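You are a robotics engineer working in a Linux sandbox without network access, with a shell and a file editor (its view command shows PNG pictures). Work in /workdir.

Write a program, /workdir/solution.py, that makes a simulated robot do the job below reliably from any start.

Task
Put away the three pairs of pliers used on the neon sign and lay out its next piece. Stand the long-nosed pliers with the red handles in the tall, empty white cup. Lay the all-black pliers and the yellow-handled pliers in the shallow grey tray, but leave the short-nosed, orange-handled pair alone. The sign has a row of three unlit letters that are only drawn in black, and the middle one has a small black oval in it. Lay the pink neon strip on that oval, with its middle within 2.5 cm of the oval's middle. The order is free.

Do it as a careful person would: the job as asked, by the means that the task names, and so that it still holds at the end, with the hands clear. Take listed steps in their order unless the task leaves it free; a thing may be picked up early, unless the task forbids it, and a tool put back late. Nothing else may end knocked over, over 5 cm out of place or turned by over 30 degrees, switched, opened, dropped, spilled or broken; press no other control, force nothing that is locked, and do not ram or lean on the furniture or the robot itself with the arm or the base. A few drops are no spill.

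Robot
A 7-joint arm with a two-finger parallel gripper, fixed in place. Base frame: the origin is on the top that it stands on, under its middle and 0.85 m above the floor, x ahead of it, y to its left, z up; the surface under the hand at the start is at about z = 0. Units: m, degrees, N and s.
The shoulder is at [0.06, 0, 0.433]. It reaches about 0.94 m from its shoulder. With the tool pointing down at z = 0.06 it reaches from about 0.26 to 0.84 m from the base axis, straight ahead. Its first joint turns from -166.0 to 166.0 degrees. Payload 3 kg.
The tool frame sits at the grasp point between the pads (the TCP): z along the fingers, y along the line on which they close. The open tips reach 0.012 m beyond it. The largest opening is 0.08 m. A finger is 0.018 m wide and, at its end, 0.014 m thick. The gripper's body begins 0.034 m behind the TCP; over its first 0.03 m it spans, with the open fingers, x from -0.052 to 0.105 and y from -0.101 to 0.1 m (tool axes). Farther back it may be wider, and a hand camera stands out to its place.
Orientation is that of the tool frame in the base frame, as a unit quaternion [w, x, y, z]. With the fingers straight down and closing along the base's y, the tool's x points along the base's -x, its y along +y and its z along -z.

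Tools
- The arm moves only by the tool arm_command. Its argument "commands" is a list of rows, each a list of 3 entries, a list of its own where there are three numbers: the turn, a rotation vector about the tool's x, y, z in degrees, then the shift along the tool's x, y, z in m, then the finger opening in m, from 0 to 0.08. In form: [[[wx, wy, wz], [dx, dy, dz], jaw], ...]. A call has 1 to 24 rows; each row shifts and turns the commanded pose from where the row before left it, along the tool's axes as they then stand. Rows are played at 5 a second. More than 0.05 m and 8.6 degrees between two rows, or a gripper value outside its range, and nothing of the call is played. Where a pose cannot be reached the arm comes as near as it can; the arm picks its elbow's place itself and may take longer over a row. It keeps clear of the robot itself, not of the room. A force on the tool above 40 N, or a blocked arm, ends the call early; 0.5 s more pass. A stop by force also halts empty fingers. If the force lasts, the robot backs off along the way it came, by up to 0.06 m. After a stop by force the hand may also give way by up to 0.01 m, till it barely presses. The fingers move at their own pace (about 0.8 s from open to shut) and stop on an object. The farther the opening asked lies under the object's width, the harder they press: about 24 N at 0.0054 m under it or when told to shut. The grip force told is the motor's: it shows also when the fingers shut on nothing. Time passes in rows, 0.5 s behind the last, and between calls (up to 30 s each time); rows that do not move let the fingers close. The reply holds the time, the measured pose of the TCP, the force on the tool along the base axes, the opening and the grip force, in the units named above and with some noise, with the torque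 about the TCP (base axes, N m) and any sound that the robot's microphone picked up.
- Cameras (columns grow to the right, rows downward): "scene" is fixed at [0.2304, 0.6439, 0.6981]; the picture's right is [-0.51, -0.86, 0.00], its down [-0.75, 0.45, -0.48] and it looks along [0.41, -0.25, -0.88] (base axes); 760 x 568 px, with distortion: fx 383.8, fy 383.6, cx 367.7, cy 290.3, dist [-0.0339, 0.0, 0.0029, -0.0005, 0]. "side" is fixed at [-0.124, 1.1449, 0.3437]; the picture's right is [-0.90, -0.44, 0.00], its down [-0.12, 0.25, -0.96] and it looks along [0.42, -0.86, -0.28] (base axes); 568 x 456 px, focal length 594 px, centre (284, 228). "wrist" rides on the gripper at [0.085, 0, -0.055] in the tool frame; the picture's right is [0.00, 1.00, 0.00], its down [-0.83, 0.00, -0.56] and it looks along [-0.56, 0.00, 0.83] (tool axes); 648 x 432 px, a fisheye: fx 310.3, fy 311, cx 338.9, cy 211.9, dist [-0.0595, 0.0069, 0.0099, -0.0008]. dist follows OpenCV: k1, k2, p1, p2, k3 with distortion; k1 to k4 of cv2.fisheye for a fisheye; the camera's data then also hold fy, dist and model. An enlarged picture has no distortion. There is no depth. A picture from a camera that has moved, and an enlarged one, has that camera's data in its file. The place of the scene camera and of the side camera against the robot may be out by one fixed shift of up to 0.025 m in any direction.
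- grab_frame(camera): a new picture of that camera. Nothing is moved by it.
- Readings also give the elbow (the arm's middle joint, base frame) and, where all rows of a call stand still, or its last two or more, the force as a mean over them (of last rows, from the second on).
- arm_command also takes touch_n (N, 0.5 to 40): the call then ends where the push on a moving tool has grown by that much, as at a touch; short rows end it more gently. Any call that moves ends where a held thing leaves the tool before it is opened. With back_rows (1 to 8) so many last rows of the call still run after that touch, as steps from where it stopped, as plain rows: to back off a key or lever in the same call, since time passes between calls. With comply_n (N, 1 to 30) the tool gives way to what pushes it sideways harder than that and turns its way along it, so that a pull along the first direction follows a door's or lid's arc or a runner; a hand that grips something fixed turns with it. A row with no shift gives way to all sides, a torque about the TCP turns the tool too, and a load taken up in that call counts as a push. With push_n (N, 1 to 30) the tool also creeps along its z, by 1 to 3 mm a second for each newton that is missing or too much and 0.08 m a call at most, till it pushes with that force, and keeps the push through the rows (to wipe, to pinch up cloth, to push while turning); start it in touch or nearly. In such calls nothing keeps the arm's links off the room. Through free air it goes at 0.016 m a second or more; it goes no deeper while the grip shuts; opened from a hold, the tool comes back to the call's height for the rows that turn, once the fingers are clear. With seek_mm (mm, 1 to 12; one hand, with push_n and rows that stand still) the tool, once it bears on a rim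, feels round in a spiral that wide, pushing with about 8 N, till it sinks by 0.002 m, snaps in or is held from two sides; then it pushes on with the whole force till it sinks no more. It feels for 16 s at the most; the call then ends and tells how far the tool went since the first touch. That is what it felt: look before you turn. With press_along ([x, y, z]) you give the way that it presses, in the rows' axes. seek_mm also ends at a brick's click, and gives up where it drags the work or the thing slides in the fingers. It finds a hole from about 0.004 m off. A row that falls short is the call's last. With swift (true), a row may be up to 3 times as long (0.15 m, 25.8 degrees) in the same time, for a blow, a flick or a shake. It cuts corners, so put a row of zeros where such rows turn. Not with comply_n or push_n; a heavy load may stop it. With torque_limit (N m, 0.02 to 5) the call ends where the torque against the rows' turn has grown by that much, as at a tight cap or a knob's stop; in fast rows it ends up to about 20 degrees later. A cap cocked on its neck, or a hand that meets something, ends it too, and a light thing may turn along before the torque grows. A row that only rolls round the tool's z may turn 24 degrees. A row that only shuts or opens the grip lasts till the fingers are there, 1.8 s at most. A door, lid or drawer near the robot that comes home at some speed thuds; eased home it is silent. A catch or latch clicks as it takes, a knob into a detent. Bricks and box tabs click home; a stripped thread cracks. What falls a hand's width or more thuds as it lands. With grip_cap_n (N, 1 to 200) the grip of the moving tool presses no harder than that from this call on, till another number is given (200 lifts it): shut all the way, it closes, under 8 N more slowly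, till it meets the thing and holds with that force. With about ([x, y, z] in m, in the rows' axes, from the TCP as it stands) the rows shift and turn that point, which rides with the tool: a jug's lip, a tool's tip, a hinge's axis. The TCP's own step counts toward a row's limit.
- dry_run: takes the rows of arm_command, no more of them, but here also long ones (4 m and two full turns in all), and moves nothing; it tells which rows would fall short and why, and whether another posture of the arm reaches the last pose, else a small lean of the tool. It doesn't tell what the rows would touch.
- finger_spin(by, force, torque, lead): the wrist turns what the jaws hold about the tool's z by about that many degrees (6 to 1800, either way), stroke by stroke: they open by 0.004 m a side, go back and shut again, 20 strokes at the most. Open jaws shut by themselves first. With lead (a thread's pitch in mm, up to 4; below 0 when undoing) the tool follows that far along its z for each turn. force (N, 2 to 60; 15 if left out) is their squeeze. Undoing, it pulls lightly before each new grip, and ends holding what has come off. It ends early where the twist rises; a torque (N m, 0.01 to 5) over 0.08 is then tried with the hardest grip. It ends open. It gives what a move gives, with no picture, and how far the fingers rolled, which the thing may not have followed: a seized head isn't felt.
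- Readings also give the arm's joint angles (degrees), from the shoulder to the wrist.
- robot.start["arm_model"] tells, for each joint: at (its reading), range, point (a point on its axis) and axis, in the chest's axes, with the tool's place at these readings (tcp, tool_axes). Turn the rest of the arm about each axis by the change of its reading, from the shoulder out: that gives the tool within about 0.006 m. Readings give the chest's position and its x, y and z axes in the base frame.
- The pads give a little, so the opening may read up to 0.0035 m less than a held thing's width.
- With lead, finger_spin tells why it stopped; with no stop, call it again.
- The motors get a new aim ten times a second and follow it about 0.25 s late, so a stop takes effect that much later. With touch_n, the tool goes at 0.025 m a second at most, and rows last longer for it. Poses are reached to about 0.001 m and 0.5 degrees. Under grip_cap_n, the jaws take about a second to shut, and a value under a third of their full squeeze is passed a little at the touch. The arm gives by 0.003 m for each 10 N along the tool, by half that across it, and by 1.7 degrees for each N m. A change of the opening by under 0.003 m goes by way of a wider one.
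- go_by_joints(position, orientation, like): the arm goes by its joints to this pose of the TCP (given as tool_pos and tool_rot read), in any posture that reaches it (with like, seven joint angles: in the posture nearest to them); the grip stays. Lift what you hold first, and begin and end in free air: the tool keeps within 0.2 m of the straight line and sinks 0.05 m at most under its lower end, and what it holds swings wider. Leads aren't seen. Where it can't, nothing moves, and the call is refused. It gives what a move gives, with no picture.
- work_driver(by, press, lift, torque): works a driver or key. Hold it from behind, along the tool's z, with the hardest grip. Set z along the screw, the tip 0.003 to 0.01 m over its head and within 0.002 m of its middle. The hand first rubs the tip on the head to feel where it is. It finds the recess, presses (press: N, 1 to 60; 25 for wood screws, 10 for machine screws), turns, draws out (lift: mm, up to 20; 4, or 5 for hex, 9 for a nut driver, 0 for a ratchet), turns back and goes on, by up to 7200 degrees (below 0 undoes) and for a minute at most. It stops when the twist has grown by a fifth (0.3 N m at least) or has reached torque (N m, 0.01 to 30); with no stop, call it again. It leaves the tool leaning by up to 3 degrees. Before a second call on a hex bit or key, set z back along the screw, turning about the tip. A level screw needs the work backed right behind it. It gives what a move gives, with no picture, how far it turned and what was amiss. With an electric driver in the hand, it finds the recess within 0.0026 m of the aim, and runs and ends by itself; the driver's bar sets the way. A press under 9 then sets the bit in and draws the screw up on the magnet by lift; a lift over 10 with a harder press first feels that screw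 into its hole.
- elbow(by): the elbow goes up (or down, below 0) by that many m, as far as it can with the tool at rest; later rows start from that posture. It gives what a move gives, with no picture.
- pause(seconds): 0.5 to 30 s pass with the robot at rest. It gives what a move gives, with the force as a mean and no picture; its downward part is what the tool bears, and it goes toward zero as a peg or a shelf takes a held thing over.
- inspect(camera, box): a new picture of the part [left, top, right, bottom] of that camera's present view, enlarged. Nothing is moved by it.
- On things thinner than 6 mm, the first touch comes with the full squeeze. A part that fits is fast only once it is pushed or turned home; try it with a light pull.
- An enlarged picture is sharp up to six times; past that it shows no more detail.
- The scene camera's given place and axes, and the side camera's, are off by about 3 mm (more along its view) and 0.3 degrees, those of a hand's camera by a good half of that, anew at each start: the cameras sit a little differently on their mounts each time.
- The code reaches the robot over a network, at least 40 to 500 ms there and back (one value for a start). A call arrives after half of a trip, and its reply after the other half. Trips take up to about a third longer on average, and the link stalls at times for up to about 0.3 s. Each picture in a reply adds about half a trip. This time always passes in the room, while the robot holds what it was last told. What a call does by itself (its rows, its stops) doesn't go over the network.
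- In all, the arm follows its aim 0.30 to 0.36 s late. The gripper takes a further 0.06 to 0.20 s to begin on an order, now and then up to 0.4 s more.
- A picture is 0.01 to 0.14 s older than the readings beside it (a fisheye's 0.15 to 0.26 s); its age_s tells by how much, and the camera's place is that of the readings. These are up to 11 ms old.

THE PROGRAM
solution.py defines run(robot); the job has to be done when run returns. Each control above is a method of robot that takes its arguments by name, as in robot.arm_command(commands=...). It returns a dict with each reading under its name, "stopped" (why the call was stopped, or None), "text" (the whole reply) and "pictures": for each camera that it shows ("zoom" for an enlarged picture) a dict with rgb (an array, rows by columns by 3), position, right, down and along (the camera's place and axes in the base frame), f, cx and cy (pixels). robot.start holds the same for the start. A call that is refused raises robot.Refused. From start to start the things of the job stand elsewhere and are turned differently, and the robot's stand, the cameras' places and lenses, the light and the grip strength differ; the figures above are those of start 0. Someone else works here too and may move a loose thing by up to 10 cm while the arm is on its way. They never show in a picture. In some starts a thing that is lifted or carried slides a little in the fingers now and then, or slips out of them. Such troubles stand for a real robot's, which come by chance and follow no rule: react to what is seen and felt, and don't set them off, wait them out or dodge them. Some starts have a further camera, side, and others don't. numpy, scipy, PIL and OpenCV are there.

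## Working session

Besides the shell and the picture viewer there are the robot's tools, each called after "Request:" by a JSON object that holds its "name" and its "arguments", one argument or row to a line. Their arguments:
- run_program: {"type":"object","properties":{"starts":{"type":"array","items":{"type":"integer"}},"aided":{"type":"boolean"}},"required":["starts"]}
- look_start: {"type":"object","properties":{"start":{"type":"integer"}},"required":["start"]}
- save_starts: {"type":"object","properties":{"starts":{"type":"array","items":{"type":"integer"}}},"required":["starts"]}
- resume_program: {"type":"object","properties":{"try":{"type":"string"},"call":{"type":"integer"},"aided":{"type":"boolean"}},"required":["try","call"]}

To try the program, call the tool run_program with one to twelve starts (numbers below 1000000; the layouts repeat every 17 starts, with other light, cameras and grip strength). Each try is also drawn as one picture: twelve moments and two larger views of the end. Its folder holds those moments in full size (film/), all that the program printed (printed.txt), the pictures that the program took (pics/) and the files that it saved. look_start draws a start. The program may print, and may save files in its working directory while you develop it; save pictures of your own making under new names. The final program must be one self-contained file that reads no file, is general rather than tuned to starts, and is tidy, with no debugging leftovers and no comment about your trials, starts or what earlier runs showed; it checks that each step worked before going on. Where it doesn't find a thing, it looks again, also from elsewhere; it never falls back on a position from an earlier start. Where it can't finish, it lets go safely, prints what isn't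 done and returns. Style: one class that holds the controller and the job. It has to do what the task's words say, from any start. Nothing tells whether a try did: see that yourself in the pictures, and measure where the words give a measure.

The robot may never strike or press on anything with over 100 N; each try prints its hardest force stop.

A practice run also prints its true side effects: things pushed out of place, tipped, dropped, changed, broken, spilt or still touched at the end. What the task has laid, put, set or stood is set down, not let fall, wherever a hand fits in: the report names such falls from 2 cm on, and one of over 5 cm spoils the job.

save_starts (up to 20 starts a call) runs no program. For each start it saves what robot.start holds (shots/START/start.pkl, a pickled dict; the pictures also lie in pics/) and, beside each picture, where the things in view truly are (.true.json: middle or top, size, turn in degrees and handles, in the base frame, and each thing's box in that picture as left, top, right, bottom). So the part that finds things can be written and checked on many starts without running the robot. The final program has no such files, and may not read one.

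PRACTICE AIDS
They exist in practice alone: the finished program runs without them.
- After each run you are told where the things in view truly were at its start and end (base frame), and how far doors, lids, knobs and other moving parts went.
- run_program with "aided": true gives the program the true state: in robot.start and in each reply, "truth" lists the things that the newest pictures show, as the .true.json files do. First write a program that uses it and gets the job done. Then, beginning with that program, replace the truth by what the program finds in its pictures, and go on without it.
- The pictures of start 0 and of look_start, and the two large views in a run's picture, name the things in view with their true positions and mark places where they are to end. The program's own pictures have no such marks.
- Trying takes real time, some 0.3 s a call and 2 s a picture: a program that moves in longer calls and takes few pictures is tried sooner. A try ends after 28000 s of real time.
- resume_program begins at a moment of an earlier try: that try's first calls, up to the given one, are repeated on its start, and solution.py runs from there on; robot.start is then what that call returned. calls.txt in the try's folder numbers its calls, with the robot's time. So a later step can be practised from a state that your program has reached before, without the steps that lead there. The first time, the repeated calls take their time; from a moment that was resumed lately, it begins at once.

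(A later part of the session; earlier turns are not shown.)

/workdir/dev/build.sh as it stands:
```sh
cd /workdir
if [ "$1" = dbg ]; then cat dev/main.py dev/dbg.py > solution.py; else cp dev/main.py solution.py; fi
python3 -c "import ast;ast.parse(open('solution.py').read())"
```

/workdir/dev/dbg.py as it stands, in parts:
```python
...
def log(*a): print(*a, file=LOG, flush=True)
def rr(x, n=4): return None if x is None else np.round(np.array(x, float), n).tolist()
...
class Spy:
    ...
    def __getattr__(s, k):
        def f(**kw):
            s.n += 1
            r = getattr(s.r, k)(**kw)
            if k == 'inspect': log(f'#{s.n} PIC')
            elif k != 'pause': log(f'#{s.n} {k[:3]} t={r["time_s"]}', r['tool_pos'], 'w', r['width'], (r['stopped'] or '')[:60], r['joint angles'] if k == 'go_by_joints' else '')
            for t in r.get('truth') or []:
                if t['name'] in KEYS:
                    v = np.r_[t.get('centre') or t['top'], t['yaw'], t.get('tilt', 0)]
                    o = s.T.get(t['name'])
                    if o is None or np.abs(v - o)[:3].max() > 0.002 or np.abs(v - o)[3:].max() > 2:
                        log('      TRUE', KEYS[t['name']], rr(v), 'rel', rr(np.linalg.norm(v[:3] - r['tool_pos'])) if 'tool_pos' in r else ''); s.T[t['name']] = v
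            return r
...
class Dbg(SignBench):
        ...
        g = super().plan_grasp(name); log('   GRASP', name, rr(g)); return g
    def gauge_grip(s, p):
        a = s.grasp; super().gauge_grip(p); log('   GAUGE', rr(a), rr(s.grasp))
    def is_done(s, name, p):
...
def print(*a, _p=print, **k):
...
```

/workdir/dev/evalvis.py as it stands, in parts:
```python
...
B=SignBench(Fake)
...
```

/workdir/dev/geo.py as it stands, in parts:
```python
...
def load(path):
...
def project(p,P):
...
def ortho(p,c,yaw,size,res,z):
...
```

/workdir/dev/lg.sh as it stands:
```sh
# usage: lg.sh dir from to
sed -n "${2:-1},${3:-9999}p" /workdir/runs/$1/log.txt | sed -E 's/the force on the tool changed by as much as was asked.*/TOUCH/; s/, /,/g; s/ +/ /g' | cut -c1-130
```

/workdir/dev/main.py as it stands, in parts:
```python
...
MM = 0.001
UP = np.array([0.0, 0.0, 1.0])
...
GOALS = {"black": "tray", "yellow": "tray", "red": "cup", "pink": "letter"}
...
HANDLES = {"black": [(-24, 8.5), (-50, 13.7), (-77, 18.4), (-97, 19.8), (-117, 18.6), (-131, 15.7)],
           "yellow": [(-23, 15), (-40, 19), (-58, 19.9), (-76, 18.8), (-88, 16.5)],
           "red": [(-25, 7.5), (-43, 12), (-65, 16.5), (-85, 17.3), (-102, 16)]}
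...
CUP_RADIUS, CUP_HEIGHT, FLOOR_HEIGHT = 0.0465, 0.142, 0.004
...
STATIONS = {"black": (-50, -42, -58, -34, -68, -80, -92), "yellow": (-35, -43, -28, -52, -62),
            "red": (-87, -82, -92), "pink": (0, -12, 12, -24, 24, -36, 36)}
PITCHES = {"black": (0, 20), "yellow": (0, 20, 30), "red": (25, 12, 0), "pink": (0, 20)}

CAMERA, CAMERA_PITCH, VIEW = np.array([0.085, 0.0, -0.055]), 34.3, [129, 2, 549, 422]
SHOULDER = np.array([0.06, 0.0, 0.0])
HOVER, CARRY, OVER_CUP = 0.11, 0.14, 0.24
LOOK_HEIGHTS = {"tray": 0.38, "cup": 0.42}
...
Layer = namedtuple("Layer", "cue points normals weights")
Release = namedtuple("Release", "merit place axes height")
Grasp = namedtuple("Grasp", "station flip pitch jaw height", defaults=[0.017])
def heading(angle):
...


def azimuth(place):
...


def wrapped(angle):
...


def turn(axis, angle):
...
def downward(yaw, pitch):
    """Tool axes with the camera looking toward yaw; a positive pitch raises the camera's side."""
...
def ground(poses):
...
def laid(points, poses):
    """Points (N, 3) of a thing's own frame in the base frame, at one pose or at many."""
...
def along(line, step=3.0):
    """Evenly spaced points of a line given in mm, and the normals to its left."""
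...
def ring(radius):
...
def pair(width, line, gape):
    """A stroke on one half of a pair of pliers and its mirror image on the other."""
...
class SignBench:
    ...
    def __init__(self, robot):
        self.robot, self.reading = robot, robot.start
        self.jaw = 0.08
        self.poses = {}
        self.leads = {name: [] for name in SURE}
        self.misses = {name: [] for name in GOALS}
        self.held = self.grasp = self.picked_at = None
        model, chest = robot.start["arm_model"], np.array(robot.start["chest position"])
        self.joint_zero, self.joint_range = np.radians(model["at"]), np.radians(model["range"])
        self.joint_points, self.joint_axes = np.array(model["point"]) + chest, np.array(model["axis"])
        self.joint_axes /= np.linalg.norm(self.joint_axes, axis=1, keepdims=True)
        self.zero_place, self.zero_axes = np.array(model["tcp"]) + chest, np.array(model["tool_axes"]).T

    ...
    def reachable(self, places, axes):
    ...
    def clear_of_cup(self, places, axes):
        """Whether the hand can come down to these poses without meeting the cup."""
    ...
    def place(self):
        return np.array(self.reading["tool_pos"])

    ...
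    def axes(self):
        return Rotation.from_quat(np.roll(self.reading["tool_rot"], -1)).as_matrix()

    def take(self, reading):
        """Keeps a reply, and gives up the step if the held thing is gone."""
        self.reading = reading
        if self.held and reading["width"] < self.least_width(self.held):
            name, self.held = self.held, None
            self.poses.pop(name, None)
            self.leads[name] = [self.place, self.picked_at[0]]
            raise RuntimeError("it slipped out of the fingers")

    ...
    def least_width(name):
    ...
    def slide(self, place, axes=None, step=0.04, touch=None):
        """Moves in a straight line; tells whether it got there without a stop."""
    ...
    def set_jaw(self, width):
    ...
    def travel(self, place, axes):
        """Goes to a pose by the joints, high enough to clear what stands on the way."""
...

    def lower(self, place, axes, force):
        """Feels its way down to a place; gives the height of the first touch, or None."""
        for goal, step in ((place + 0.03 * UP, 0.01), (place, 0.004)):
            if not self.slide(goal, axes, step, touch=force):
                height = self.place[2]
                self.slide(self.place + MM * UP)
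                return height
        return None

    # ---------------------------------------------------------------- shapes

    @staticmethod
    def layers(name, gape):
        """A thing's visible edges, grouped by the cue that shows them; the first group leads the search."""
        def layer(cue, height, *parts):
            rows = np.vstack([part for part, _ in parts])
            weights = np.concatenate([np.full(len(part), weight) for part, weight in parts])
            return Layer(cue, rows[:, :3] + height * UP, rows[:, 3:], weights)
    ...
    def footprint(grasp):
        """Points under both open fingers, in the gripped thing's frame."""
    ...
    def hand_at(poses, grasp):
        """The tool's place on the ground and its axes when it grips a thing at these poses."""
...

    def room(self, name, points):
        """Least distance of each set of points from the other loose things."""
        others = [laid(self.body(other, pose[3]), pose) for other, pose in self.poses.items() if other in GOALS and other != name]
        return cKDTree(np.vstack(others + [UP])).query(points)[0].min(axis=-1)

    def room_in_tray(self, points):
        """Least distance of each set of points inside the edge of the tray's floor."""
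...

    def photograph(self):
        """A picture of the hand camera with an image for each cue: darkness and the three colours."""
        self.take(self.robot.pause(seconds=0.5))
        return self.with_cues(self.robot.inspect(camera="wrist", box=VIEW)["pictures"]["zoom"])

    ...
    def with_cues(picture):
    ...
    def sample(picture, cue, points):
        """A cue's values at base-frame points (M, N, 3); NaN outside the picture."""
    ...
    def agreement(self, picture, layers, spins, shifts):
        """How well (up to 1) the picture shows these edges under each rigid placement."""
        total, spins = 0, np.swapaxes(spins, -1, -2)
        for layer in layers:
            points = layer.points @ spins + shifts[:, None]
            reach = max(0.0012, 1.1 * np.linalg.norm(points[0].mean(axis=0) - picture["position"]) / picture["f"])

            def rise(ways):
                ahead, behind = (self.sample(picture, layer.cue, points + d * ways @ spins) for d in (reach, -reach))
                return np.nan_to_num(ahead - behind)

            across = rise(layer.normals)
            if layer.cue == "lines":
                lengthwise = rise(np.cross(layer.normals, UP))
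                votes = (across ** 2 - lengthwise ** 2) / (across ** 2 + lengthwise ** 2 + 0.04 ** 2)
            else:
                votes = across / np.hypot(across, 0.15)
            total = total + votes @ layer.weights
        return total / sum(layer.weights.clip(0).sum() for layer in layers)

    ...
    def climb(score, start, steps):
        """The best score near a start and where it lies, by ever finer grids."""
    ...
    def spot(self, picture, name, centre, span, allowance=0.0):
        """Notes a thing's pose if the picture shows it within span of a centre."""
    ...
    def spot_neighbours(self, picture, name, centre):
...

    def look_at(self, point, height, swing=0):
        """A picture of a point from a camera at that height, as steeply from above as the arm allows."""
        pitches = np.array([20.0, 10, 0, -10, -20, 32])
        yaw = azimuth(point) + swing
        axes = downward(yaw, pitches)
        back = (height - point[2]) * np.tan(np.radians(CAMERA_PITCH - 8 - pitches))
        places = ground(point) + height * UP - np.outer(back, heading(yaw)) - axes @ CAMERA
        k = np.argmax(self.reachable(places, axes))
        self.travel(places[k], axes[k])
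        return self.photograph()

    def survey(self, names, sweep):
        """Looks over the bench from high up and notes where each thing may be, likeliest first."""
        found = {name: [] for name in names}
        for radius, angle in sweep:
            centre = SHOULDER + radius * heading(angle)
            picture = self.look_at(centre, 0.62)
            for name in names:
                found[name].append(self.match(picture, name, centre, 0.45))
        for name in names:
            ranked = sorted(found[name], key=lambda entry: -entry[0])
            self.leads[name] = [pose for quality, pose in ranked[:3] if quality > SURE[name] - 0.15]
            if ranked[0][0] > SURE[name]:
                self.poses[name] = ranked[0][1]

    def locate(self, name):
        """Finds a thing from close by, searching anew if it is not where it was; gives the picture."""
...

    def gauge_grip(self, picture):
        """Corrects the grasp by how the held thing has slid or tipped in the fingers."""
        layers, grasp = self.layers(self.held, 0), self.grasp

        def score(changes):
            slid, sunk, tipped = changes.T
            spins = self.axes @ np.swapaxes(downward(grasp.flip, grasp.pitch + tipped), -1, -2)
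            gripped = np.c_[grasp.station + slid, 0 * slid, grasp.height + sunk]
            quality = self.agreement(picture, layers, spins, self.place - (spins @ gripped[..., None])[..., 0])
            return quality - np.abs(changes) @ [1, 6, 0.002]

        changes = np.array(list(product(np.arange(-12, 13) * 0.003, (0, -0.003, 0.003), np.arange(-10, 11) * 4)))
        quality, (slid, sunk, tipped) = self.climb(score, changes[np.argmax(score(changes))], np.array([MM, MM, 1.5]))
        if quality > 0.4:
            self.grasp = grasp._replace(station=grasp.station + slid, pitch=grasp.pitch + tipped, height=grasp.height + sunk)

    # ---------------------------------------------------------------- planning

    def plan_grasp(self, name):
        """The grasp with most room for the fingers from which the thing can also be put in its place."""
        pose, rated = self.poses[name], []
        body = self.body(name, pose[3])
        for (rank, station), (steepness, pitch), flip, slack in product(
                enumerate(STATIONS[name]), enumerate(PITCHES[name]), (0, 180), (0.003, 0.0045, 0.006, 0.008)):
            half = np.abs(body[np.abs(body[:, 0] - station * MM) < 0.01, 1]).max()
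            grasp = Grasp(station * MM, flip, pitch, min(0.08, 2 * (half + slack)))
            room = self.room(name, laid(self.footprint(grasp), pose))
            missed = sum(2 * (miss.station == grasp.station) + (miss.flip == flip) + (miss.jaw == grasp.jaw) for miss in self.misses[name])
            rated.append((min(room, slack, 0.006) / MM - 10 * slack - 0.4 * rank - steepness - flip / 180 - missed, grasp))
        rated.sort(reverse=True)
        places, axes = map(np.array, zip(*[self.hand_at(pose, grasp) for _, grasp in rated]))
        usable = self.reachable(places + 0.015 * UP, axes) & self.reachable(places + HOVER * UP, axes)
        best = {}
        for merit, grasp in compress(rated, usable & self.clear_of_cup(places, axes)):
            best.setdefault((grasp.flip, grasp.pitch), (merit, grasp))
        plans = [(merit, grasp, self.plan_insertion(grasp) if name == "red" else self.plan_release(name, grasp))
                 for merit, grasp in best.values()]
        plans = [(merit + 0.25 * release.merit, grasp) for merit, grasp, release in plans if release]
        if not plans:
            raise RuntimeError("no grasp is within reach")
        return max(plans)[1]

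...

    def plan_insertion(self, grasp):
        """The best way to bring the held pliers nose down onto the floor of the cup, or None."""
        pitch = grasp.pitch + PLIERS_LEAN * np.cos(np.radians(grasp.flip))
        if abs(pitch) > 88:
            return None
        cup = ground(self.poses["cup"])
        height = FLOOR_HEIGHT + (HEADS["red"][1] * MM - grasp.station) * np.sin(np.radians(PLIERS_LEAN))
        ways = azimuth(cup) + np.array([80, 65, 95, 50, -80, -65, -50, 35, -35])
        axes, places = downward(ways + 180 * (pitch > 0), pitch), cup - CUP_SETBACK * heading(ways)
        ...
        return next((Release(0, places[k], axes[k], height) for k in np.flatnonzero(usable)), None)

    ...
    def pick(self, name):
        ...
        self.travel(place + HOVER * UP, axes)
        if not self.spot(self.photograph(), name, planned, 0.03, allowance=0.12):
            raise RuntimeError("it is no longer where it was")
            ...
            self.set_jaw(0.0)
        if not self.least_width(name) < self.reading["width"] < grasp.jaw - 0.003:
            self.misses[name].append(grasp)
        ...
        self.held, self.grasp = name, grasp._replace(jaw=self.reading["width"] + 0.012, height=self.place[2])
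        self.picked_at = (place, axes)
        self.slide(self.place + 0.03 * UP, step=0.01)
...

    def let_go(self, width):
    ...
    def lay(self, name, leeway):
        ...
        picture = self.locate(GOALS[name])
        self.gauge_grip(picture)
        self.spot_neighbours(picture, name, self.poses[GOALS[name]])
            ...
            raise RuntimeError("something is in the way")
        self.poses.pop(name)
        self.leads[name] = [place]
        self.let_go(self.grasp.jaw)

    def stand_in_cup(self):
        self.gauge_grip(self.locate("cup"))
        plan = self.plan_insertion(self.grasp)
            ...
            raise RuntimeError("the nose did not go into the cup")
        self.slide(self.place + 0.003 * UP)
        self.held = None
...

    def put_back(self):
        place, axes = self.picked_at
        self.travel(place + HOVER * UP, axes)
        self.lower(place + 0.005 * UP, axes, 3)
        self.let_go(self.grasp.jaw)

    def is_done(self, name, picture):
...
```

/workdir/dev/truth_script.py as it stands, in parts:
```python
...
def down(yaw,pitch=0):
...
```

```bash
cd /workdir/dev; python3 - <<'E'
s=open('main.py').read()
def rep(a,b,n=1):
    global s
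    assert s.count(a)>=1,a
    s=s.replace(a,b)
def between(a,b,new):
    global s
    i=s.index(a);j=s.index(b,i);s=s[:i]+new+s[j:]

rep('''CAMERA, CAMERA_PITCH, VIEW = np.array([0.085, 0.0, -0.055]), 34.3, [129, 2, 549, 422]''',
'''CAMERA, CAMERA_PITCH = np.array([0.085, 0.0, -0.055]), 34.3
VIEW, SIDE_VIEW = [129, 2, 549, 422], [226, 2, 646, 422]''')
rep('''        self.held = self.grasp = self.picked_at = None
''','''        self.tubes = np.empty((0, 3))
        self.held = self.grasp = self.picked_at = None
''')
between('    def lower(','    # ---------------------------------------------------------------- shapes','''    def lower(self, place, axes, height, force):
        """Feels its way down over a place, slowly near the height where it should touch; gives the height reached."""
        for level, step in ((height + 0.018, 0.005), (height - 0.01, 0.0015)):
            if not self.slide(place + level * UP, axes, step, touch=force):
                self.slide(self.place + MM * UP)
                break
        return self.place[2]

''')
rep('''    def room(self, name, points):
        """Least distance of each set of points from the other loose things."""''','''    def room(self, name, points):
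        """Least distance of each set of points from the other loose things and the sign's tubes."""''')
rep('np.vstack(others + [UP])','np.vstack(others + [self.tubes, UP])')
rep('''    def photograph(self):
        """A picture of the hand camera with an image for each cue: darkness and the three colours."""''','''    def photograph(self, view=VIEW):
        """A picture of the hand camera with an image for each cue: brightness and the three colours."""''')
rep('box=VIEW','box=view')
rep('''            reach = max(0.0012, 1.1 * np.linalg.norm(points[0].mean(axis=0) - picture["position"]) / picture["f"])

            def rise(ways):
                ahead, behind = (self.sample(picture, layer.cue, points + d * ways @ spins) for d in (reach, -reach))
                return np.nan_to_num(ahead - behind)
''','''            rays = points - picture["position"]
            distances = np.linalg.norm(rays, axis=2, keepdims=True)
            reach = np.maximum(0.0011, distances / picture["f"])

            def rise(ways):
                ways = ways @ spins
                ways -= rays * (ways * rays).sum(axis=2, keepdims=True) / distances ** 2
                ways *= reach / np.linalg.norm(ways, axis=2, keepdims=True)
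                return np.nan_to_num(self.sample(picture, layer.cue, points + ways) - self.sample(picture, layer.cue, points - ways))
''')
between('    def look_at(','    def survey(','''    def look_at(self, point, height, swing=0):
        """A picture of a point from a camera at that height, looking past the side of a held thing."""
        sight = turn("y", 8 - CAMERA_PITCH) @ [0, 0.62 if self.held else 0, 1]
        axes = downward(azimuth(point) + swing, np.array([20.0, 10, 0, -10, -20, 32]))
        rays = axes @ sight
        places = point + rays * (height - point[2]) / rays[:, 2:] - axes @ CAMERA
        k = np.argmax(self.reachable(places, axes))
        self.travel(places[k], axes[k])
        return self.photograph(SIDE_VIEW if self.held else VIEW)

    def spot_tubes(self, pictures, centre):
        """Notes the lit tubes round a place: unlike a reflection they shine at one spot in both pictures."""
        ticks = np.arange(-75, 76) * 0.002
        grid = np.dstack([*np.meshgrid(centre[0] + ticks, centre[1] + ticks), np.full((len(ticks),) * 2, 0.015)])
        before, now = (self.sample(picture, "light", grid) > np.percentile(picture["light"], 99.5) - 0.17 for picture in pictures)
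        lit = cv2.morphologyEx(np.uint8(now) & cv2.dilate(np.uint8(before), np.ones((3, 3))), cv2.MORPH_OPEN, np.ones((2, 2)))
        self.tubes = ground(grid[lit > 0])

''')
between('    def gauge_grip(','    # ---------------------------------------------------------------- planning','''    def gauged_grasp(self, picture):
        """The grasp as it now is, if the held thing has slid or tipped in the fingers."""
        layers, grasp = self.layers(self.held, 0), self.grasp

        def score(changes):
            spins = self.axes @ np.swapaxes(downward(grasp.flip, grasp.pitch + changes[:, 3]), -1, -2)
            gripped = changes[:, :3] + [grasp.station, 0, grasp.height]
            quality = self.agreement(picture, layers, spins, self.place - (spins @ gripped[..., None])[..., 0])
            return quality - np.abs(changes) @ [2, 0, 12, 0.003]

        changes = np.array(list(product(np.arange(-10, 11) * 0.003, (0, -0.002, 0.002), (0, -0.003, 0.003), range(-40, 41, 4))))
        quality, (slid, _, sunk, tipped) = self.climb(score, changes[np.argmax(score(changes))], np.array([MM, MM, MM, 1.5]))
        if quality < 0.4:
            return grasp
        return grasp._replace(station=grasp.station + slid, pitch=grasp.pitch + tipped, height=grasp.height + sunk)

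    def rim_is_round_hand(self):
        """Whether the cup's rim, seen from just above it, is still where the hand is going down."""
        picture, rim = self.photograph(), ring(CUP_RADIUS)
        layer = Layer("lines", rim[:, :3] + CUP_HEIGHT * UP, rim[:, 3:], np.ones(len(rim)))
        shifts = np.array(list(product(np.arange(-12, 13) * MM, np.arange(-12, 13) * MM, (-0.002, 0, 0.002))))
        return self.agreement(picture, [layer], np.eye(3), ground(self.poses["cup"]) + shifts).max() > 0.35

''')
between('    def plan_grasp(','    def plan_insertion(','''    def rated_grasps(self, name):
        """All grasps with their merit, best first: room for the fingers counts most."""
        pose, rated = self.poses[name], []
        body = self.body(name, pose[3])
        for (rank, station), (steepness, pitch), flip, slack in product(
                enumerate(STATIONS[name]), enumerate(PITCHES[name]), (0, 180), (0.003, 0.004, 0.005, 0.006, 0.008)):
            half = np.abs(body[np.abs(body[:, 0] - station * MM) < 0.01, 1]).max()
            grasp = Grasp(station * MM, flip, pitch, min(0.08, 2 * (half + slack)))
            room = self.room(name, laid(self.footprint(grasp), pose))
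            missed = sum(2 * (miss.station == grasp.station) + (miss.flip == flip) + (miss.jaw == grasp.jaw)
                         for miss in self.misses[name])
            rated.append((min(room, slack, 0.006) / MM - 10 * slack - 0.4 * rank - steepness - flip / 120 - missed, grasp))
        return sorted(rated, reverse=True)

    def plan_grasp(self, name):
        """The best grasp from which the thing can also be put in its place."""
        rated, best = self.rated_grasps(name), {}
        places, axes = map(np.array, zip(*[self.hand_at(self.poses[name], grasp) for _, grasp in rated]))
        usable = self.reachable(places + 0.015 * UP, axes) & self.reachable(places + HOVER * UP, axes)
        for merit, grasp in compress(rated, usable & self.clear_of_cup(places, axes)):
            best.setdefault((grasp.flip, grasp.pitch), (merit, grasp))
        plans = [(merit, grasp, self.plan_insertion(grasp) if name == "red" else self.plan_release(name, grasp))
                 for merit, grasp in best.values()]
        plans = [(merit + 0.2 * release.merit, grasp) for merit, grasp, release in plans if release]
        if not plans:
            raise RuntimeError("no grasp is within reach")
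        return max(plans)[1]

    def tray_poses(self, name, grasp):
        """Poses in which pliers and the open fingers fit into the tray, with the points that they cover."""
        tray, body = self.poses["tray"], self.body(name, 0)
        spots = np.array(list(product(np.arange(-9, 10) * 0.009, np.arange(-9, 10) * 0.006, [0], range(0, 360, 30))))
        yaws, middle = tray[2] + spots[:, 3], (body[:, 0].min() + body[:, 0].max()) / 2
        poses = laid(spots[:, :3], tray) - middle * heading(yaws) + np.outer(yaws, UP)
        points = laid(np.vstack([body[::2], self.footprint(grasp)]), poses)
        fits = self.room_in_tray(points) > 0.004
        return poses[fits], points[fits]

    def reach_left(self, points, other):
        """For each set of covered points, how far the arm must still reach to lay the other pliers beside it."""
        grasp = Grasp(STATIONS[other][0] * MM, 0, 0, 0.06)
        poses, other_points = self.tray_poses(other, grasp)

        def cells(covered):
            columns, rows = np.moveaxis(np.int32((covered[..., :2] - self.poses["tray"][:2]) / 0.01 + 20), -1, 0)
            marks = np.zeros((len(covered), 40, 40), np.float32)
            for right, up in product((0, 1), (0, 1)):
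                marks[np.arange(len(covered))[:, None], rows + up, columns + right] = 1
            return marks.reshape(len(covered), -1)

        reaches = np.linalg.norm(self.hand_at(poses, grasp)[0] - SHOULDER, axis=1)
        return np.where(cells(points) @ cells(other_points).T > 0, 1, reaches).min(axis=1)

    def plan_release(self, name, grasp):
        """The best way to lay a thing in its place, leaning the hand outward if that is far; or None."""
        if name == "pink":
            poses = self.poses["letter"] + np.outer(np.arange(0, 360, 30), [0, 0, 1, 0])
            points = laid(np.vstack([self.body(name, 0), self.footprint(grasp)]), poses)
        else:
            poses, points = self.tray_poses(name, grasp)
        places, axes = self.hand_at(poses, grasp)
        room, reach = self.room(name, points), np.linalg.norm(places - SHOULDER, axis=1)
        merit = -np.abs(wrapped(poses[:, 2] + grasp.flip - azimuth(places))) / 90 - 30 * (room < 0.004)
        if name != "pink":
            room = np.minimum(room, self.room_in_tray(points))
            other = "yellow" if name == "black" else "black"
            if other not in self.poses or self.room_in_tray(ground(self.poses[other])[None]) < 0:
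                reach = np.maximum(reach, self.reach_left(points, other))
        merit += room.clip(0, 0.012) / MM - 20 * reach - 250 * (reach - EASY_REACH).clip(0)
        outward, leans = heading(azimuth(places)), np.array([0, 4, 8, 12, 16])
        lifts = np.outer(((places[:, None] - points) @ outward[..., None]).max(axis=(1, 2)), np.sin(np.radians(leans)))
        merits = merit[:, None] - 0.4 * lifts / MM
        options = np.argwhere(lifts < 0.016)
        options = options[np.argsort(-merits[tuple(options.T)])]
        for start in range(0, len(options), 200):
            k, lean = options[start:start + 200].T
            leaning = Rotation.from_rotvec(leans[lean, None] * np.cross(outward[k], UP), degrees=True).as_matrix() @ axes[k]
            heights = grasp.height + lifts[k, lean]
            usable = self.reachable(places[k] + np.outer(heights, UP), leaning) & self.clear_of_cup(places[k], leaning)
            for n in np.flatnonzero(usable):
                return Release(merits[k[n], lean[n]], places[k[n]], leaning[n], heights[n])
        return None

''')
rep('HOVER, CARRY, OVER_CUP = 0.11, 0.14, 0.24','HOVER, CARRY, OVER_CUP, EASY_REACH = 0.11, 0.14, 0.24, 0.765')
between('        if not self.spot(self.photograph(), name, planned','        if not self.least_width(name) <','''        close_up = self.photograph()
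        if not self.spot(close_up, name, planned, 0.02, allowance=0.12) or abs(wrapped(self.poses[name][2] - planned[2])) > 15:
            raise RuntimeError("it is no longer where it was")
        self.spot_tubes((picture, close_up), planned)
        grasp = next(other for _, other in self.rated_grasps(name) if (other.flip, other.pitch) == (grasp.flip, grasp.pitch))
        place, axes = self.hand_at(self.poses[name], grasp)
        self.jaw = float(grasp.jaw)
        self.slide(place + (HOVER - 0.01) * UP, axes)
        if self.lower(place, axes, grasp.height, 4) < 0.023 + 0.005 * min(len(self.misses[name]), 4):
            self.set_jaw(0.0)
''')
rep('self.picked_at = (place, axes)','self.picked_at = Release(0, place, axes, self.place[2])')
rep('self.picked_at[0]','self.picked_at.place')
between('        self.gauge_grip(picture)','        self.poses.pop(name)\n        self.leads[name] = [place]','''        grasp = self.gauged_grasp(picture)
        self.spot_neighbours(picture, name, self.poses[GOALS[name]])
        plan = self.plan_release(name, grasp._replace(pitch=np.clip(grasp.pitch, -10, 40)))
        if plan is None:
            raise RuntimeError("there is no free place within reach")
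        _, place, axes, height = plan
        self.travel(place + HOVER * UP, axes)
        if self.lower(place, axes, height, 3) > height + 0.008 + leeway:
            self.rise(HOVER)
            raise RuntimeError("something is in the way")
''')
between('        self.gauge_grip(self.locate("cup"))','        self.slide(self.place + 0.003 * UP)','''        plan = self.plan_insertion(self.gauged_grasp(self.locate("cup")))
        if plan is None:
            raise RuntimeError("the cup is out of reach")
        _, place, axes, height = plan
        above = place + (height + CUP_HEIGHT + 0.025) * UP
        self.travel(above, axes)
        if not (self.slide(place + (height + 0.07) * UP, axes, 0.005, touch=2.5) and self.rim_is_round_hand()
                and self.lower(place, axes, height, 3) < height + 0.02):
            self.slide(above, axes, 0.01)
            raise RuntimeError("the nose did not go into the cup")
''')
rep('''        place, axes = self.picked_at
        self.travel(place + HOVER * UP, axes)
        self.lower(place + 0.005 * UP, axes, 3)
        self.let_go(self.grasp.jaw)
''','''        _, place, axes, height = self.picked_at
        with suppress(RuntimeError, self.robot.Refused):
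            self.travel(place + HOVER * UP, axes)
            self.lower(place, axes, height, 3)
            self.let_go(self.grasp.jaw)
''')
open('main.py','w').write(s)
s=open('dbg.py').read()
rep('''    def gauge_grip(s, p):
        a = s.grasp; super().gauge_grip(p); log('   GAUGE', rr(a), rr(s.grasp))''','''    def gauged_grasp(s, p):
        g = super().gauged_grasp(p); log('   GAUGE', s.held, rr(s.grasp), rr(np.subtract(g, s.grasp))); return g
    def agreement(s, p, L, *a):
        r = super().agreement(p, L, *a)
        if len(L[0].points) == 72: log('   RIM', rr(r.max(), 2))
        return r
    def spot_tubes(s, P, c):
        super().spot_tubes(P, c); log('   tubes', len(s.tubes))''')
rep("elif k != 'pause': log(f'#{s.n} {k[:3]} t={r[\"time_s\"]}', r['tool_pos'], 'w', r['width'], (r['stopped'] or '')[:60]","elif k != 'pause': log(f'#{s.n} {k[:3]} t={r[\"time_s\"]}', r['tool_pos'], 'w', r['width'], (r['stopped'] or '').replace('the force on the tool changed by as much as was asked', 'TOUCH').split(';')[0][:90] + (' F' + str(r['force']) if r['stopped'] else '')")
open('dbg.py','w').write(s)
E
OMP_NUM_THREADS=1 python3 tplan.py
cat > ttube.py <<'E'
from evalvis import *
from geo import ortho
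from PIL import Image
import pickle
Z=sorted(glob.glob('../runs/008_start11/pics/*zoom.png'));Y=sorted(glob.glob('../runs/008_start0/pics/*zoom.png'))
ims=[]
for a,b,c in ((Z[8],Z[9],(0.564,0.05)),(Z[10],Z[11],(0.564,0.05)),(Z[4],Z[5],(0.525,0.15)),(Y[4],Y[5],(0.525,0.05))):
    P=[B.with_cues(load(x)) for x in (a,b)]
    B.spot_tubes(P,c)
    o=ortho(P[1],c,0,(0.3,0.3),0.0008,0.015).copy()
    for t in B.tubes: cv2.circle(o,(int(187+(t[0]-c[0])/.0008),int(187-(t[1]-c[1])/.0008)),0,(0,0,255),-1)
    ims.append(o)
Image.fromarray(np.hstack(ims)).save('a.png')
# in-hand gauge on pictures with a known grasp
def hand(p):
    # tool axes from a centred virtual camera
    A=np.array([p['right'],p['down'],p['along']]).T@np.array([[0,1,0],[-0.826,0,-0.5635],[-0.5635,0,0.826]])
    u,_,v=np.linalg.svd(A);A=u@v
    B.reading={'tool_pos':p['position']-A@CAMERA,'tool_rot':np.roll(Rotation.from_matrix(A).as_quat(),1)}
for f,n,g in ((Z[6],'black',Grasp(-.05,0,20,.05,.0197)),(Z[14],'yellow',Grasp(-.028,0,20,.05,.0195)),(Z[18],'red',Grasp(-.087,180,25,.05,.0199)),(Z[19],'red',Grasp(-.087,180,25,.05,.0199)),(Z[20],'red',Grasp(-.087,180,25,.05,.0199)),(Y[6],'black',Grasp(-.058,0,0,.05,.0174))):
    p=B.with_cues(load(f));hand(p);B.held=n;B.grasp=g;t=time.time()
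    print(n,np.round(np.subtract(B.gauged_grasp(p),g),4),round(time.time()-t,1))
E
OMP_NUM_THREADS=1 python3 ttube.py
```

```text
black [-3.900e-03  0.000e+00 -1.254e+01  0.000e+00  2.000e-04] 0.3
yellow [-0.0012  0.     -0.0267  0.      0.    ] 0.2
red [ 1.4000e-03  0.0000e+00 -5.0615e+00  0.0000e+00 -3.0000e-04] 0.1
red [ 1.2000e-03  0.0000e+00 -4.9812e+00  0.0000e+00 -3.0000e-04] 0.1
red [-0.0005  0.      0.0651  0.      0.    ] 0.1
black [-0.0049  0.     -0.2882  0.     -0.0007] 0.2/workdir/dev/tplan.py:8: RuntimeWarning: invalid value encountered in arccos
  print(s,n,np.round(g,4).tolist(),p.place.round(3),round(p.merit,1),round(p.height,3),round(np.degrees(np.arccos(-p.axes[2,2]))),q,f'{time.time()-t:.1f}s')
Traceback (most recent call last):
  File "/workdir/dev/tplan.py", line 8, in <module>
    print(s,n,np.round(g,4).tolist(),p.place.round(3),round(p.merit,1),round(p.height,3),round(np.degrees(np.arccos(-p.axes[2,2]))),q,f'{time.time()-t:.1f}s')
                                                                                         ~~~~~^^^^^^^^^^^^^^^^^^^^^^^^^^^^^^^^^^^^^
ValueError: cannot convert float NaN to integer
```

View /workdir/dev/a.png

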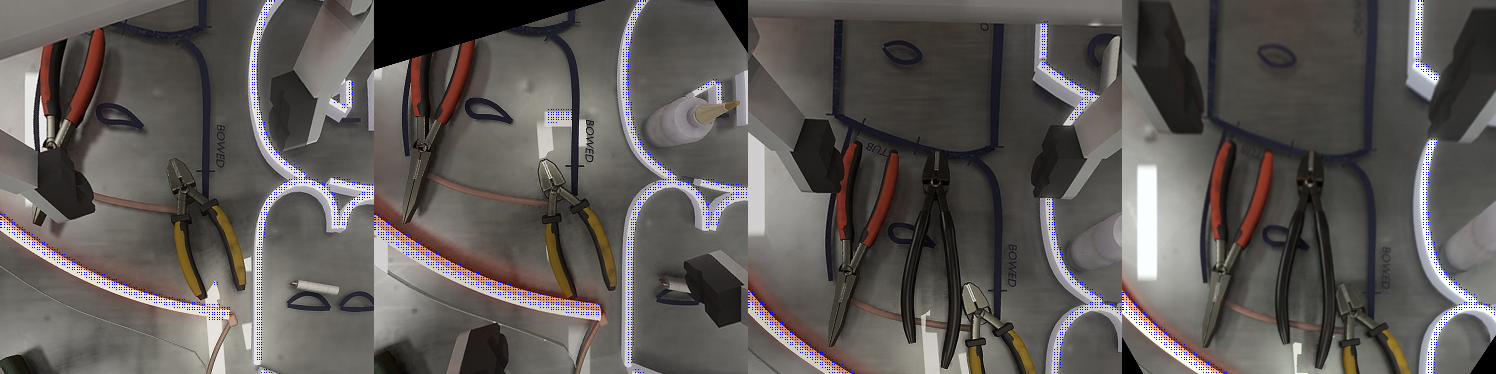

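```bash
cd /workdir/dev; sed -i 's/np.arccos(-p.axes\[2,2\])/np.arccos(min(1,-p.axes[2,2]))/' tplan.py; OMP_NUM_THREADS=1 python3 tplan.py
cat > tg.py <<'E'
from evalvis import *
from geo import ortho,project
from PIL import Image
Z=sorted(glob.glob('../runs/008_start11/pics/*zoom.png'));Y=sorted(glob.glob('../runs/008_start0/pics/*zoom.png'))
def hand(p):
    A=np.array([p['right'],p['down'],p['along']]).T@np.array([[0,1,0],[-0.826,0,-0.5635],[-0.5635,0,0.826]])
    u,_,v=np.linalg.svd(A);A=u@v
    B.reading={'tool_pos':p['position']-A@CAMERA,'tool_rot':np.roll(Rotation.from_matrix(A).as_quat(),1)}
ims=[]
for f,n,g in ((Z[6],'black',Grasp(-.05,0,20,.05,.0197)),(Z[14],'yellow',Grasp(-.028,0,20,.05,.0195)),(Z[18],'red',Grasp(-.087,180,25,.05,.0199)),(Y[6],'black',Grasp(-.058,0,0,.05,.0174))):
    p=B.with_cues(load(f));hand(p);L=B.layers(n,0)
    def pl(c):
        spins = B.axes @ np.swapaxes(downward(g.flip, g.pitch + c[:, 3]), -1, -2)
        return spins, B.place - (spins @ (c[:, :3] + [g.station, 0, g.height])[..., None])[..., 0]
    sc=lambda c:B.agreement(p,L,*pl(c))
    out=[]
    for t in range(-20,21,5):
        q,c=B.climb(sc,np.array([0,0,0,t*1.]),np.array([.002,MM,0,0])); out.append(f'{t}:{q:.2f}')
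        if t==0:c0=c
    print(n,*out,c0.round(4))
    R,t=pl(c0[None]);o=p['rgb'].copy()
    for l in L:
        for u in project(p,l.points@R[0].T+t[0]): cv2.circle(o,tuple(np.int32(u)),2,(0,255,255),-1)
    ims.append(o[:580,130:520])
Image.fromarray(np.hstack(ims)).save('a.png')
E
python3 tg.py
```

```text
1 black [-0.05, 0.0, 0.0, 0.0533, 0.017] [0.427 0.669 0.   ] -7.7 0.017 0 [  61.   81.    0.   48.   -0.   51. -149.] 1.3s
1 yellow [-0.035, 0.0, 0.0, 0.0613, 0.017] [0.348 0.699 0.   ] -3.5 0.017 0 [68. 78.  0. 53. -0. 48.  8.] 1.6s
1 red [-0.087, 180.0, 25.0, 0.0575, 0.017] [0.138 0.624 0.   ] 0 0.154 58 [  70.   46.    0.  100.   67.   66. -142.] 0.4s
1 pink [0.0, 0.0, 0.0, 0.024, 0.017] [0.496 0.22  0.   ] 2.2 0.017 0 [ 27.  45.  -0. 130.   0.   5.  -3.] 0.4s
5 black [-0.05, 0.0, 0.0, 0.0533, 0.017] [ 0.77   0.132 -0.   ] -2.7 0.017 0 [11. 70.  0. 71. -0. 40. 26.] 1.3s
5 yellow [-0.035, 0.0, 0.0, 0.0613, 0.017] [0.722 0.229 0.   ] -2.3 0.017 0 [19. 66.  0. 79. -0. 36.  4.] 1.4s
5 red [-0.087, 180.0, 25.0, 0.0575, 0.017] [0.359 0.375 0.   ] 0 0.154 58 [  35.   31.    0.  129.   70.   63. -157.] 0.4s
5 pink [0.0, 0.0, 0.0, 0.024, 0.017] [ 0.47  -0.231  0.   ] 2.4 0.017 0 [-29.  44.  -0. 133.   0.   3. -14.] 0.5s
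11 black [-0.05, 0.0, 20.0, 0.0533, 0.017] [0.427 0.719 0.   ] -17.4 0.017 20 [  64.   85.   -0.   46.  -19.   34. -131.] 1.3s
11 yellow [-0.035, 0.0, 0.0, 0.0613, 0.017] [0.34  0.721 0.   ] -15.9 0.021 4 [  69.   80.    0.   51.   -0.   46. -201.] 1.6s
11 red [-0.087, 180.0, 25.0, 0.0575, 0.017] [0.174 0.687 0.   ] 0 0.154 58 [  68.   55.    0.   82.   65.   69. -134.] 0.4s
11 pink [0.0, 0.0, 0.0, 0.024, 0.017] [0.496 0.27  0.   ] 1.7 0.017 0 [ 32.  46.  -0. 125.   0.   9.   2.] 0.4s
25 black [-0.05, 0.0, 0.0, 0.0533, 0.017] [0.427 0.669 0.   ] -7.7 0.017 0 [  61.   81.    0.   48.   -0.   51. -149.] 1.3s
25 yellow [-0.035, 0.0, 0.0, 0.0613, 0.017] [0.348 0.699 0.   ] -3.5 0.017 0 [68. 78.  0. 53. -0. 48.  8.] 1.7s
25 red [-0.087, 180.0, 25.0, 0.0575, 0.017] [0.125 0.734 0.   ] 0 0.154 58 [  73.   63.    0.   69.   63.   71. -128.] 0.4s
25 pink [0.0, 0.0, 0.0, 0.024, 0.017] [0.496 0.22  0.   ] 2.2 0.017 0 [ 27.  45.  -0. 130.   0.   5.  -3.] 0.4s
black -20:0.50 -15:0.66 -10:0.62 -5:0.59 0:0.71 5:0.71 10:0.47 15:0.43 20:0.36 [0.0005 0.001  0.     0.    ]
yellow -20:0.40 -15:0.50 -10:0.67 -5:0.74 0:0.76 5:0.68 10:0.54 15:0.46 20:0.42 [-0.0012  0.0003  0.      0.    ]
red -20:0.83 -15:0.86 -10:0.87 -5:0.88 0:0.81 5:0.76 10:0.68 15:0.58 20:0.54 [-0.0024 -0.0013  0.      0.    ]
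black -20:0.23 -15:0.30 -10:0.46 -5:0.79 0:0.84 5:0.67 10:0.47 15:0.34 20:0.36 [-0.0053  0.0024  0.      0.    ]
```

View /workdir/dev/a.png

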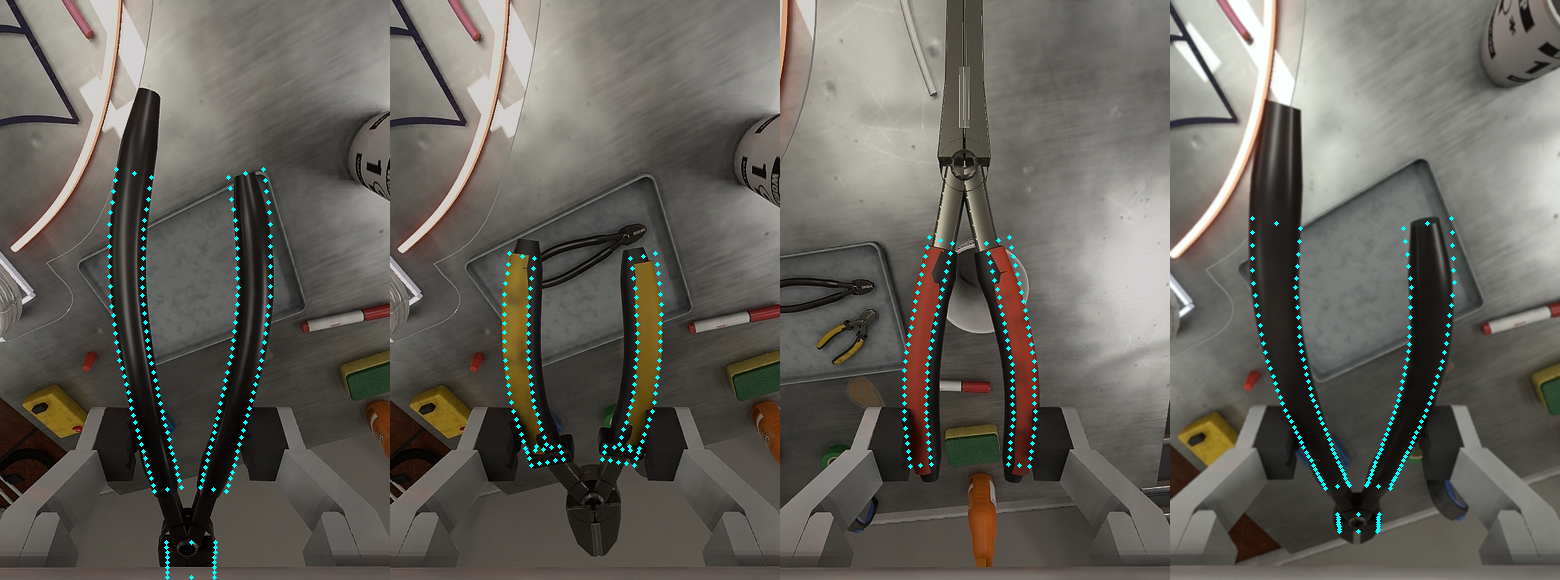

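```bash
cd /workdir/dev; cat > fit2.py <<'E'
from evalvis import *
Z=sorted(glob.glob('../runs/008_start11/pics/*zoom.png'));Y=sorted(glob.glob('../runs/008_start0/pics/*zoom.png'))
def hand(p):
    A=np.array([p['right'],p['down'],p['along']]).T@np.array([[0,1,0],[-0.826,0,-0.5635],[-0.5635,0,0.826]])
    u,_,v=np.linalg.svd(A);A=u@v
    return p['position']-A@CAMERA,A
def L(cue,z,rows,w=1): return Layer(cue,rows[:,:3]+z*UP,rows[:,3:],np.full(len(rows),w))
import re
n0=[i for i,l in enumerate([l for l in open('../runs/008_start0/log.txt') if 'PIC' in l]) if l.startswith('#246')][0]
P=[B.with_cues(load(f)) for f in (Z[18],Z[19],Y[n0+1],Y[n0+2])]
g=Grasp(-.087,180,25,.05,.0199)
def lay(x): return [L('red',x[13]*MM,pair(x[12],np.add(x[:10].reshape(-1,2),(0,1.4)),0)),L('lines',.012,np.vstack([np.hstack(along([(3,s*x[10]),(33,s*x[11])],2)) for s in(1,-1)]))]
def f(x,t=0):
    r=[]
    for p in P:
        pl,A=hand(p)
        def sc(c):
            spins = A @ np.swapaxes(downward(g.flip, g.pitch + c[:, 3]), -1, -2)
            return B.agreement(p,lay(x),spins, pl - (spins @ (c[:, :3] + [g.station, 0, g.height])[..., None])[..., 0])
        r.append(B.climb(sc,np.array([0,0,0,t*1.]),np.array([.002,MM,0,0]))[0])
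    return np.array(r)
x=np.r_[np.ravel(HANDLES['red']),6.3,4,7.5,11.]
b=f(x).mean();print(b)
for st in (1,0.5,0.5):
  for k in (0,1,3,5,7,8,9,10,11,12):
    for d in (st,-st):
        y=x.copy();y[k]+=d;v=f(y).mean()
        if v>b+0.002: b,x=v,y;break
  print(b,x.round(1))
for t in range(-20,21,5): print(t,f(x,t).round(2))
E
OMP_NUM_THREADS=1 python3 fit2.py
```

```text
0.719749291256602
0.8318995006952676 [ -26.     8.5  -43.    13.   -65.    17.5  -85.    17.3 -103.    17.
    5.3    3.     7.5   11. ]
0.8568852839032051 [ -26.     8.5  -43.    12.5  -65.    17.5  -85.    16.8 -103.    17.
    4.8    3.     7.5   11. ]
0.8568852839032051 [ -26.     8.5  -43.    12.5  -65.    17.5  -85.    16.8 -103.    17.
    4.8    3.     7.5   11. ]
-20 [0.86 0.86 0.78 0.77]
-15 [0.88 0.88 0.79 0.79]
-10 [0.82 0.83 0.76 0.77]
-5 [0.86 0.86 0.83 0.84]
0 [0.87 0.87 0.84 0.84]
5 [0.8  0.8  0.76 0.76]
10 [0.65 0.65 0.68 0.67]
15 [0.57 0.57 0.58 0.57]
20 [0.47 0.47 0.5  0.51]
```

```bash
cd /workdir/dev; python3 - <<'E'
s=open('main.py').read()
a='''        quality, (slid, _, sunk, tipped) = self.climb(score, changes[np.argmax(score(changes))], np.array([MM, MM, MM, 1.5]))
'''
b='''        level = self.climb(score, np.zeros(4), np.array([2 * MM, MM, 0, 0]))
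        free = self.climb(score, changes[np.argmax(score(changes))], np.array([MM, MM, MM, 1.5]))
        quality, (slid, _, sunk, tipped) = free if free[0] > level[0] + 0.08 else level
'''
assert a in s
s=s.replace(a,b).replace('(0, -0.002, 0.002), (0, -0.003, 0.003), range(-40, 41, 4)','np.arange(-2, 3) * 0.0012, (0, -0.003, 0.003), range(-40, 41, 4)')
open('main.py','w').write(s)
E
python3 ttube.py; cd ..; sh dev/build.sh dbg; cat > dev/sum.sh <<'E'
# usage: sum.sh dir : compact story of a run
sh /workdir/dev/lg.sh $1 | grep -E '^>>>|GAUGE|GRASP|RIM|DONE|stopped|left the|cpu|Error' | sed -E 's/ w [0-9.]+ stopped in row [0-9]+://; s/ F\[.*//' | cut -c1-110
E
```

```text
black [0.0005 0.     0.     0.     0.    ] 0.5
yellow [-0.0012  0.      0.      0.      0.    ] 0.2
red [-0.0005  0.      0.      0.      0.    ] 0.2
red [-0.0005  0.      0.      0.      0.    ] 0.3
red [-0.0005  0.      0.      0.      0.    ] 0.2
black [-0.0054  0.      0.      0.      0.    ] 0.4
```

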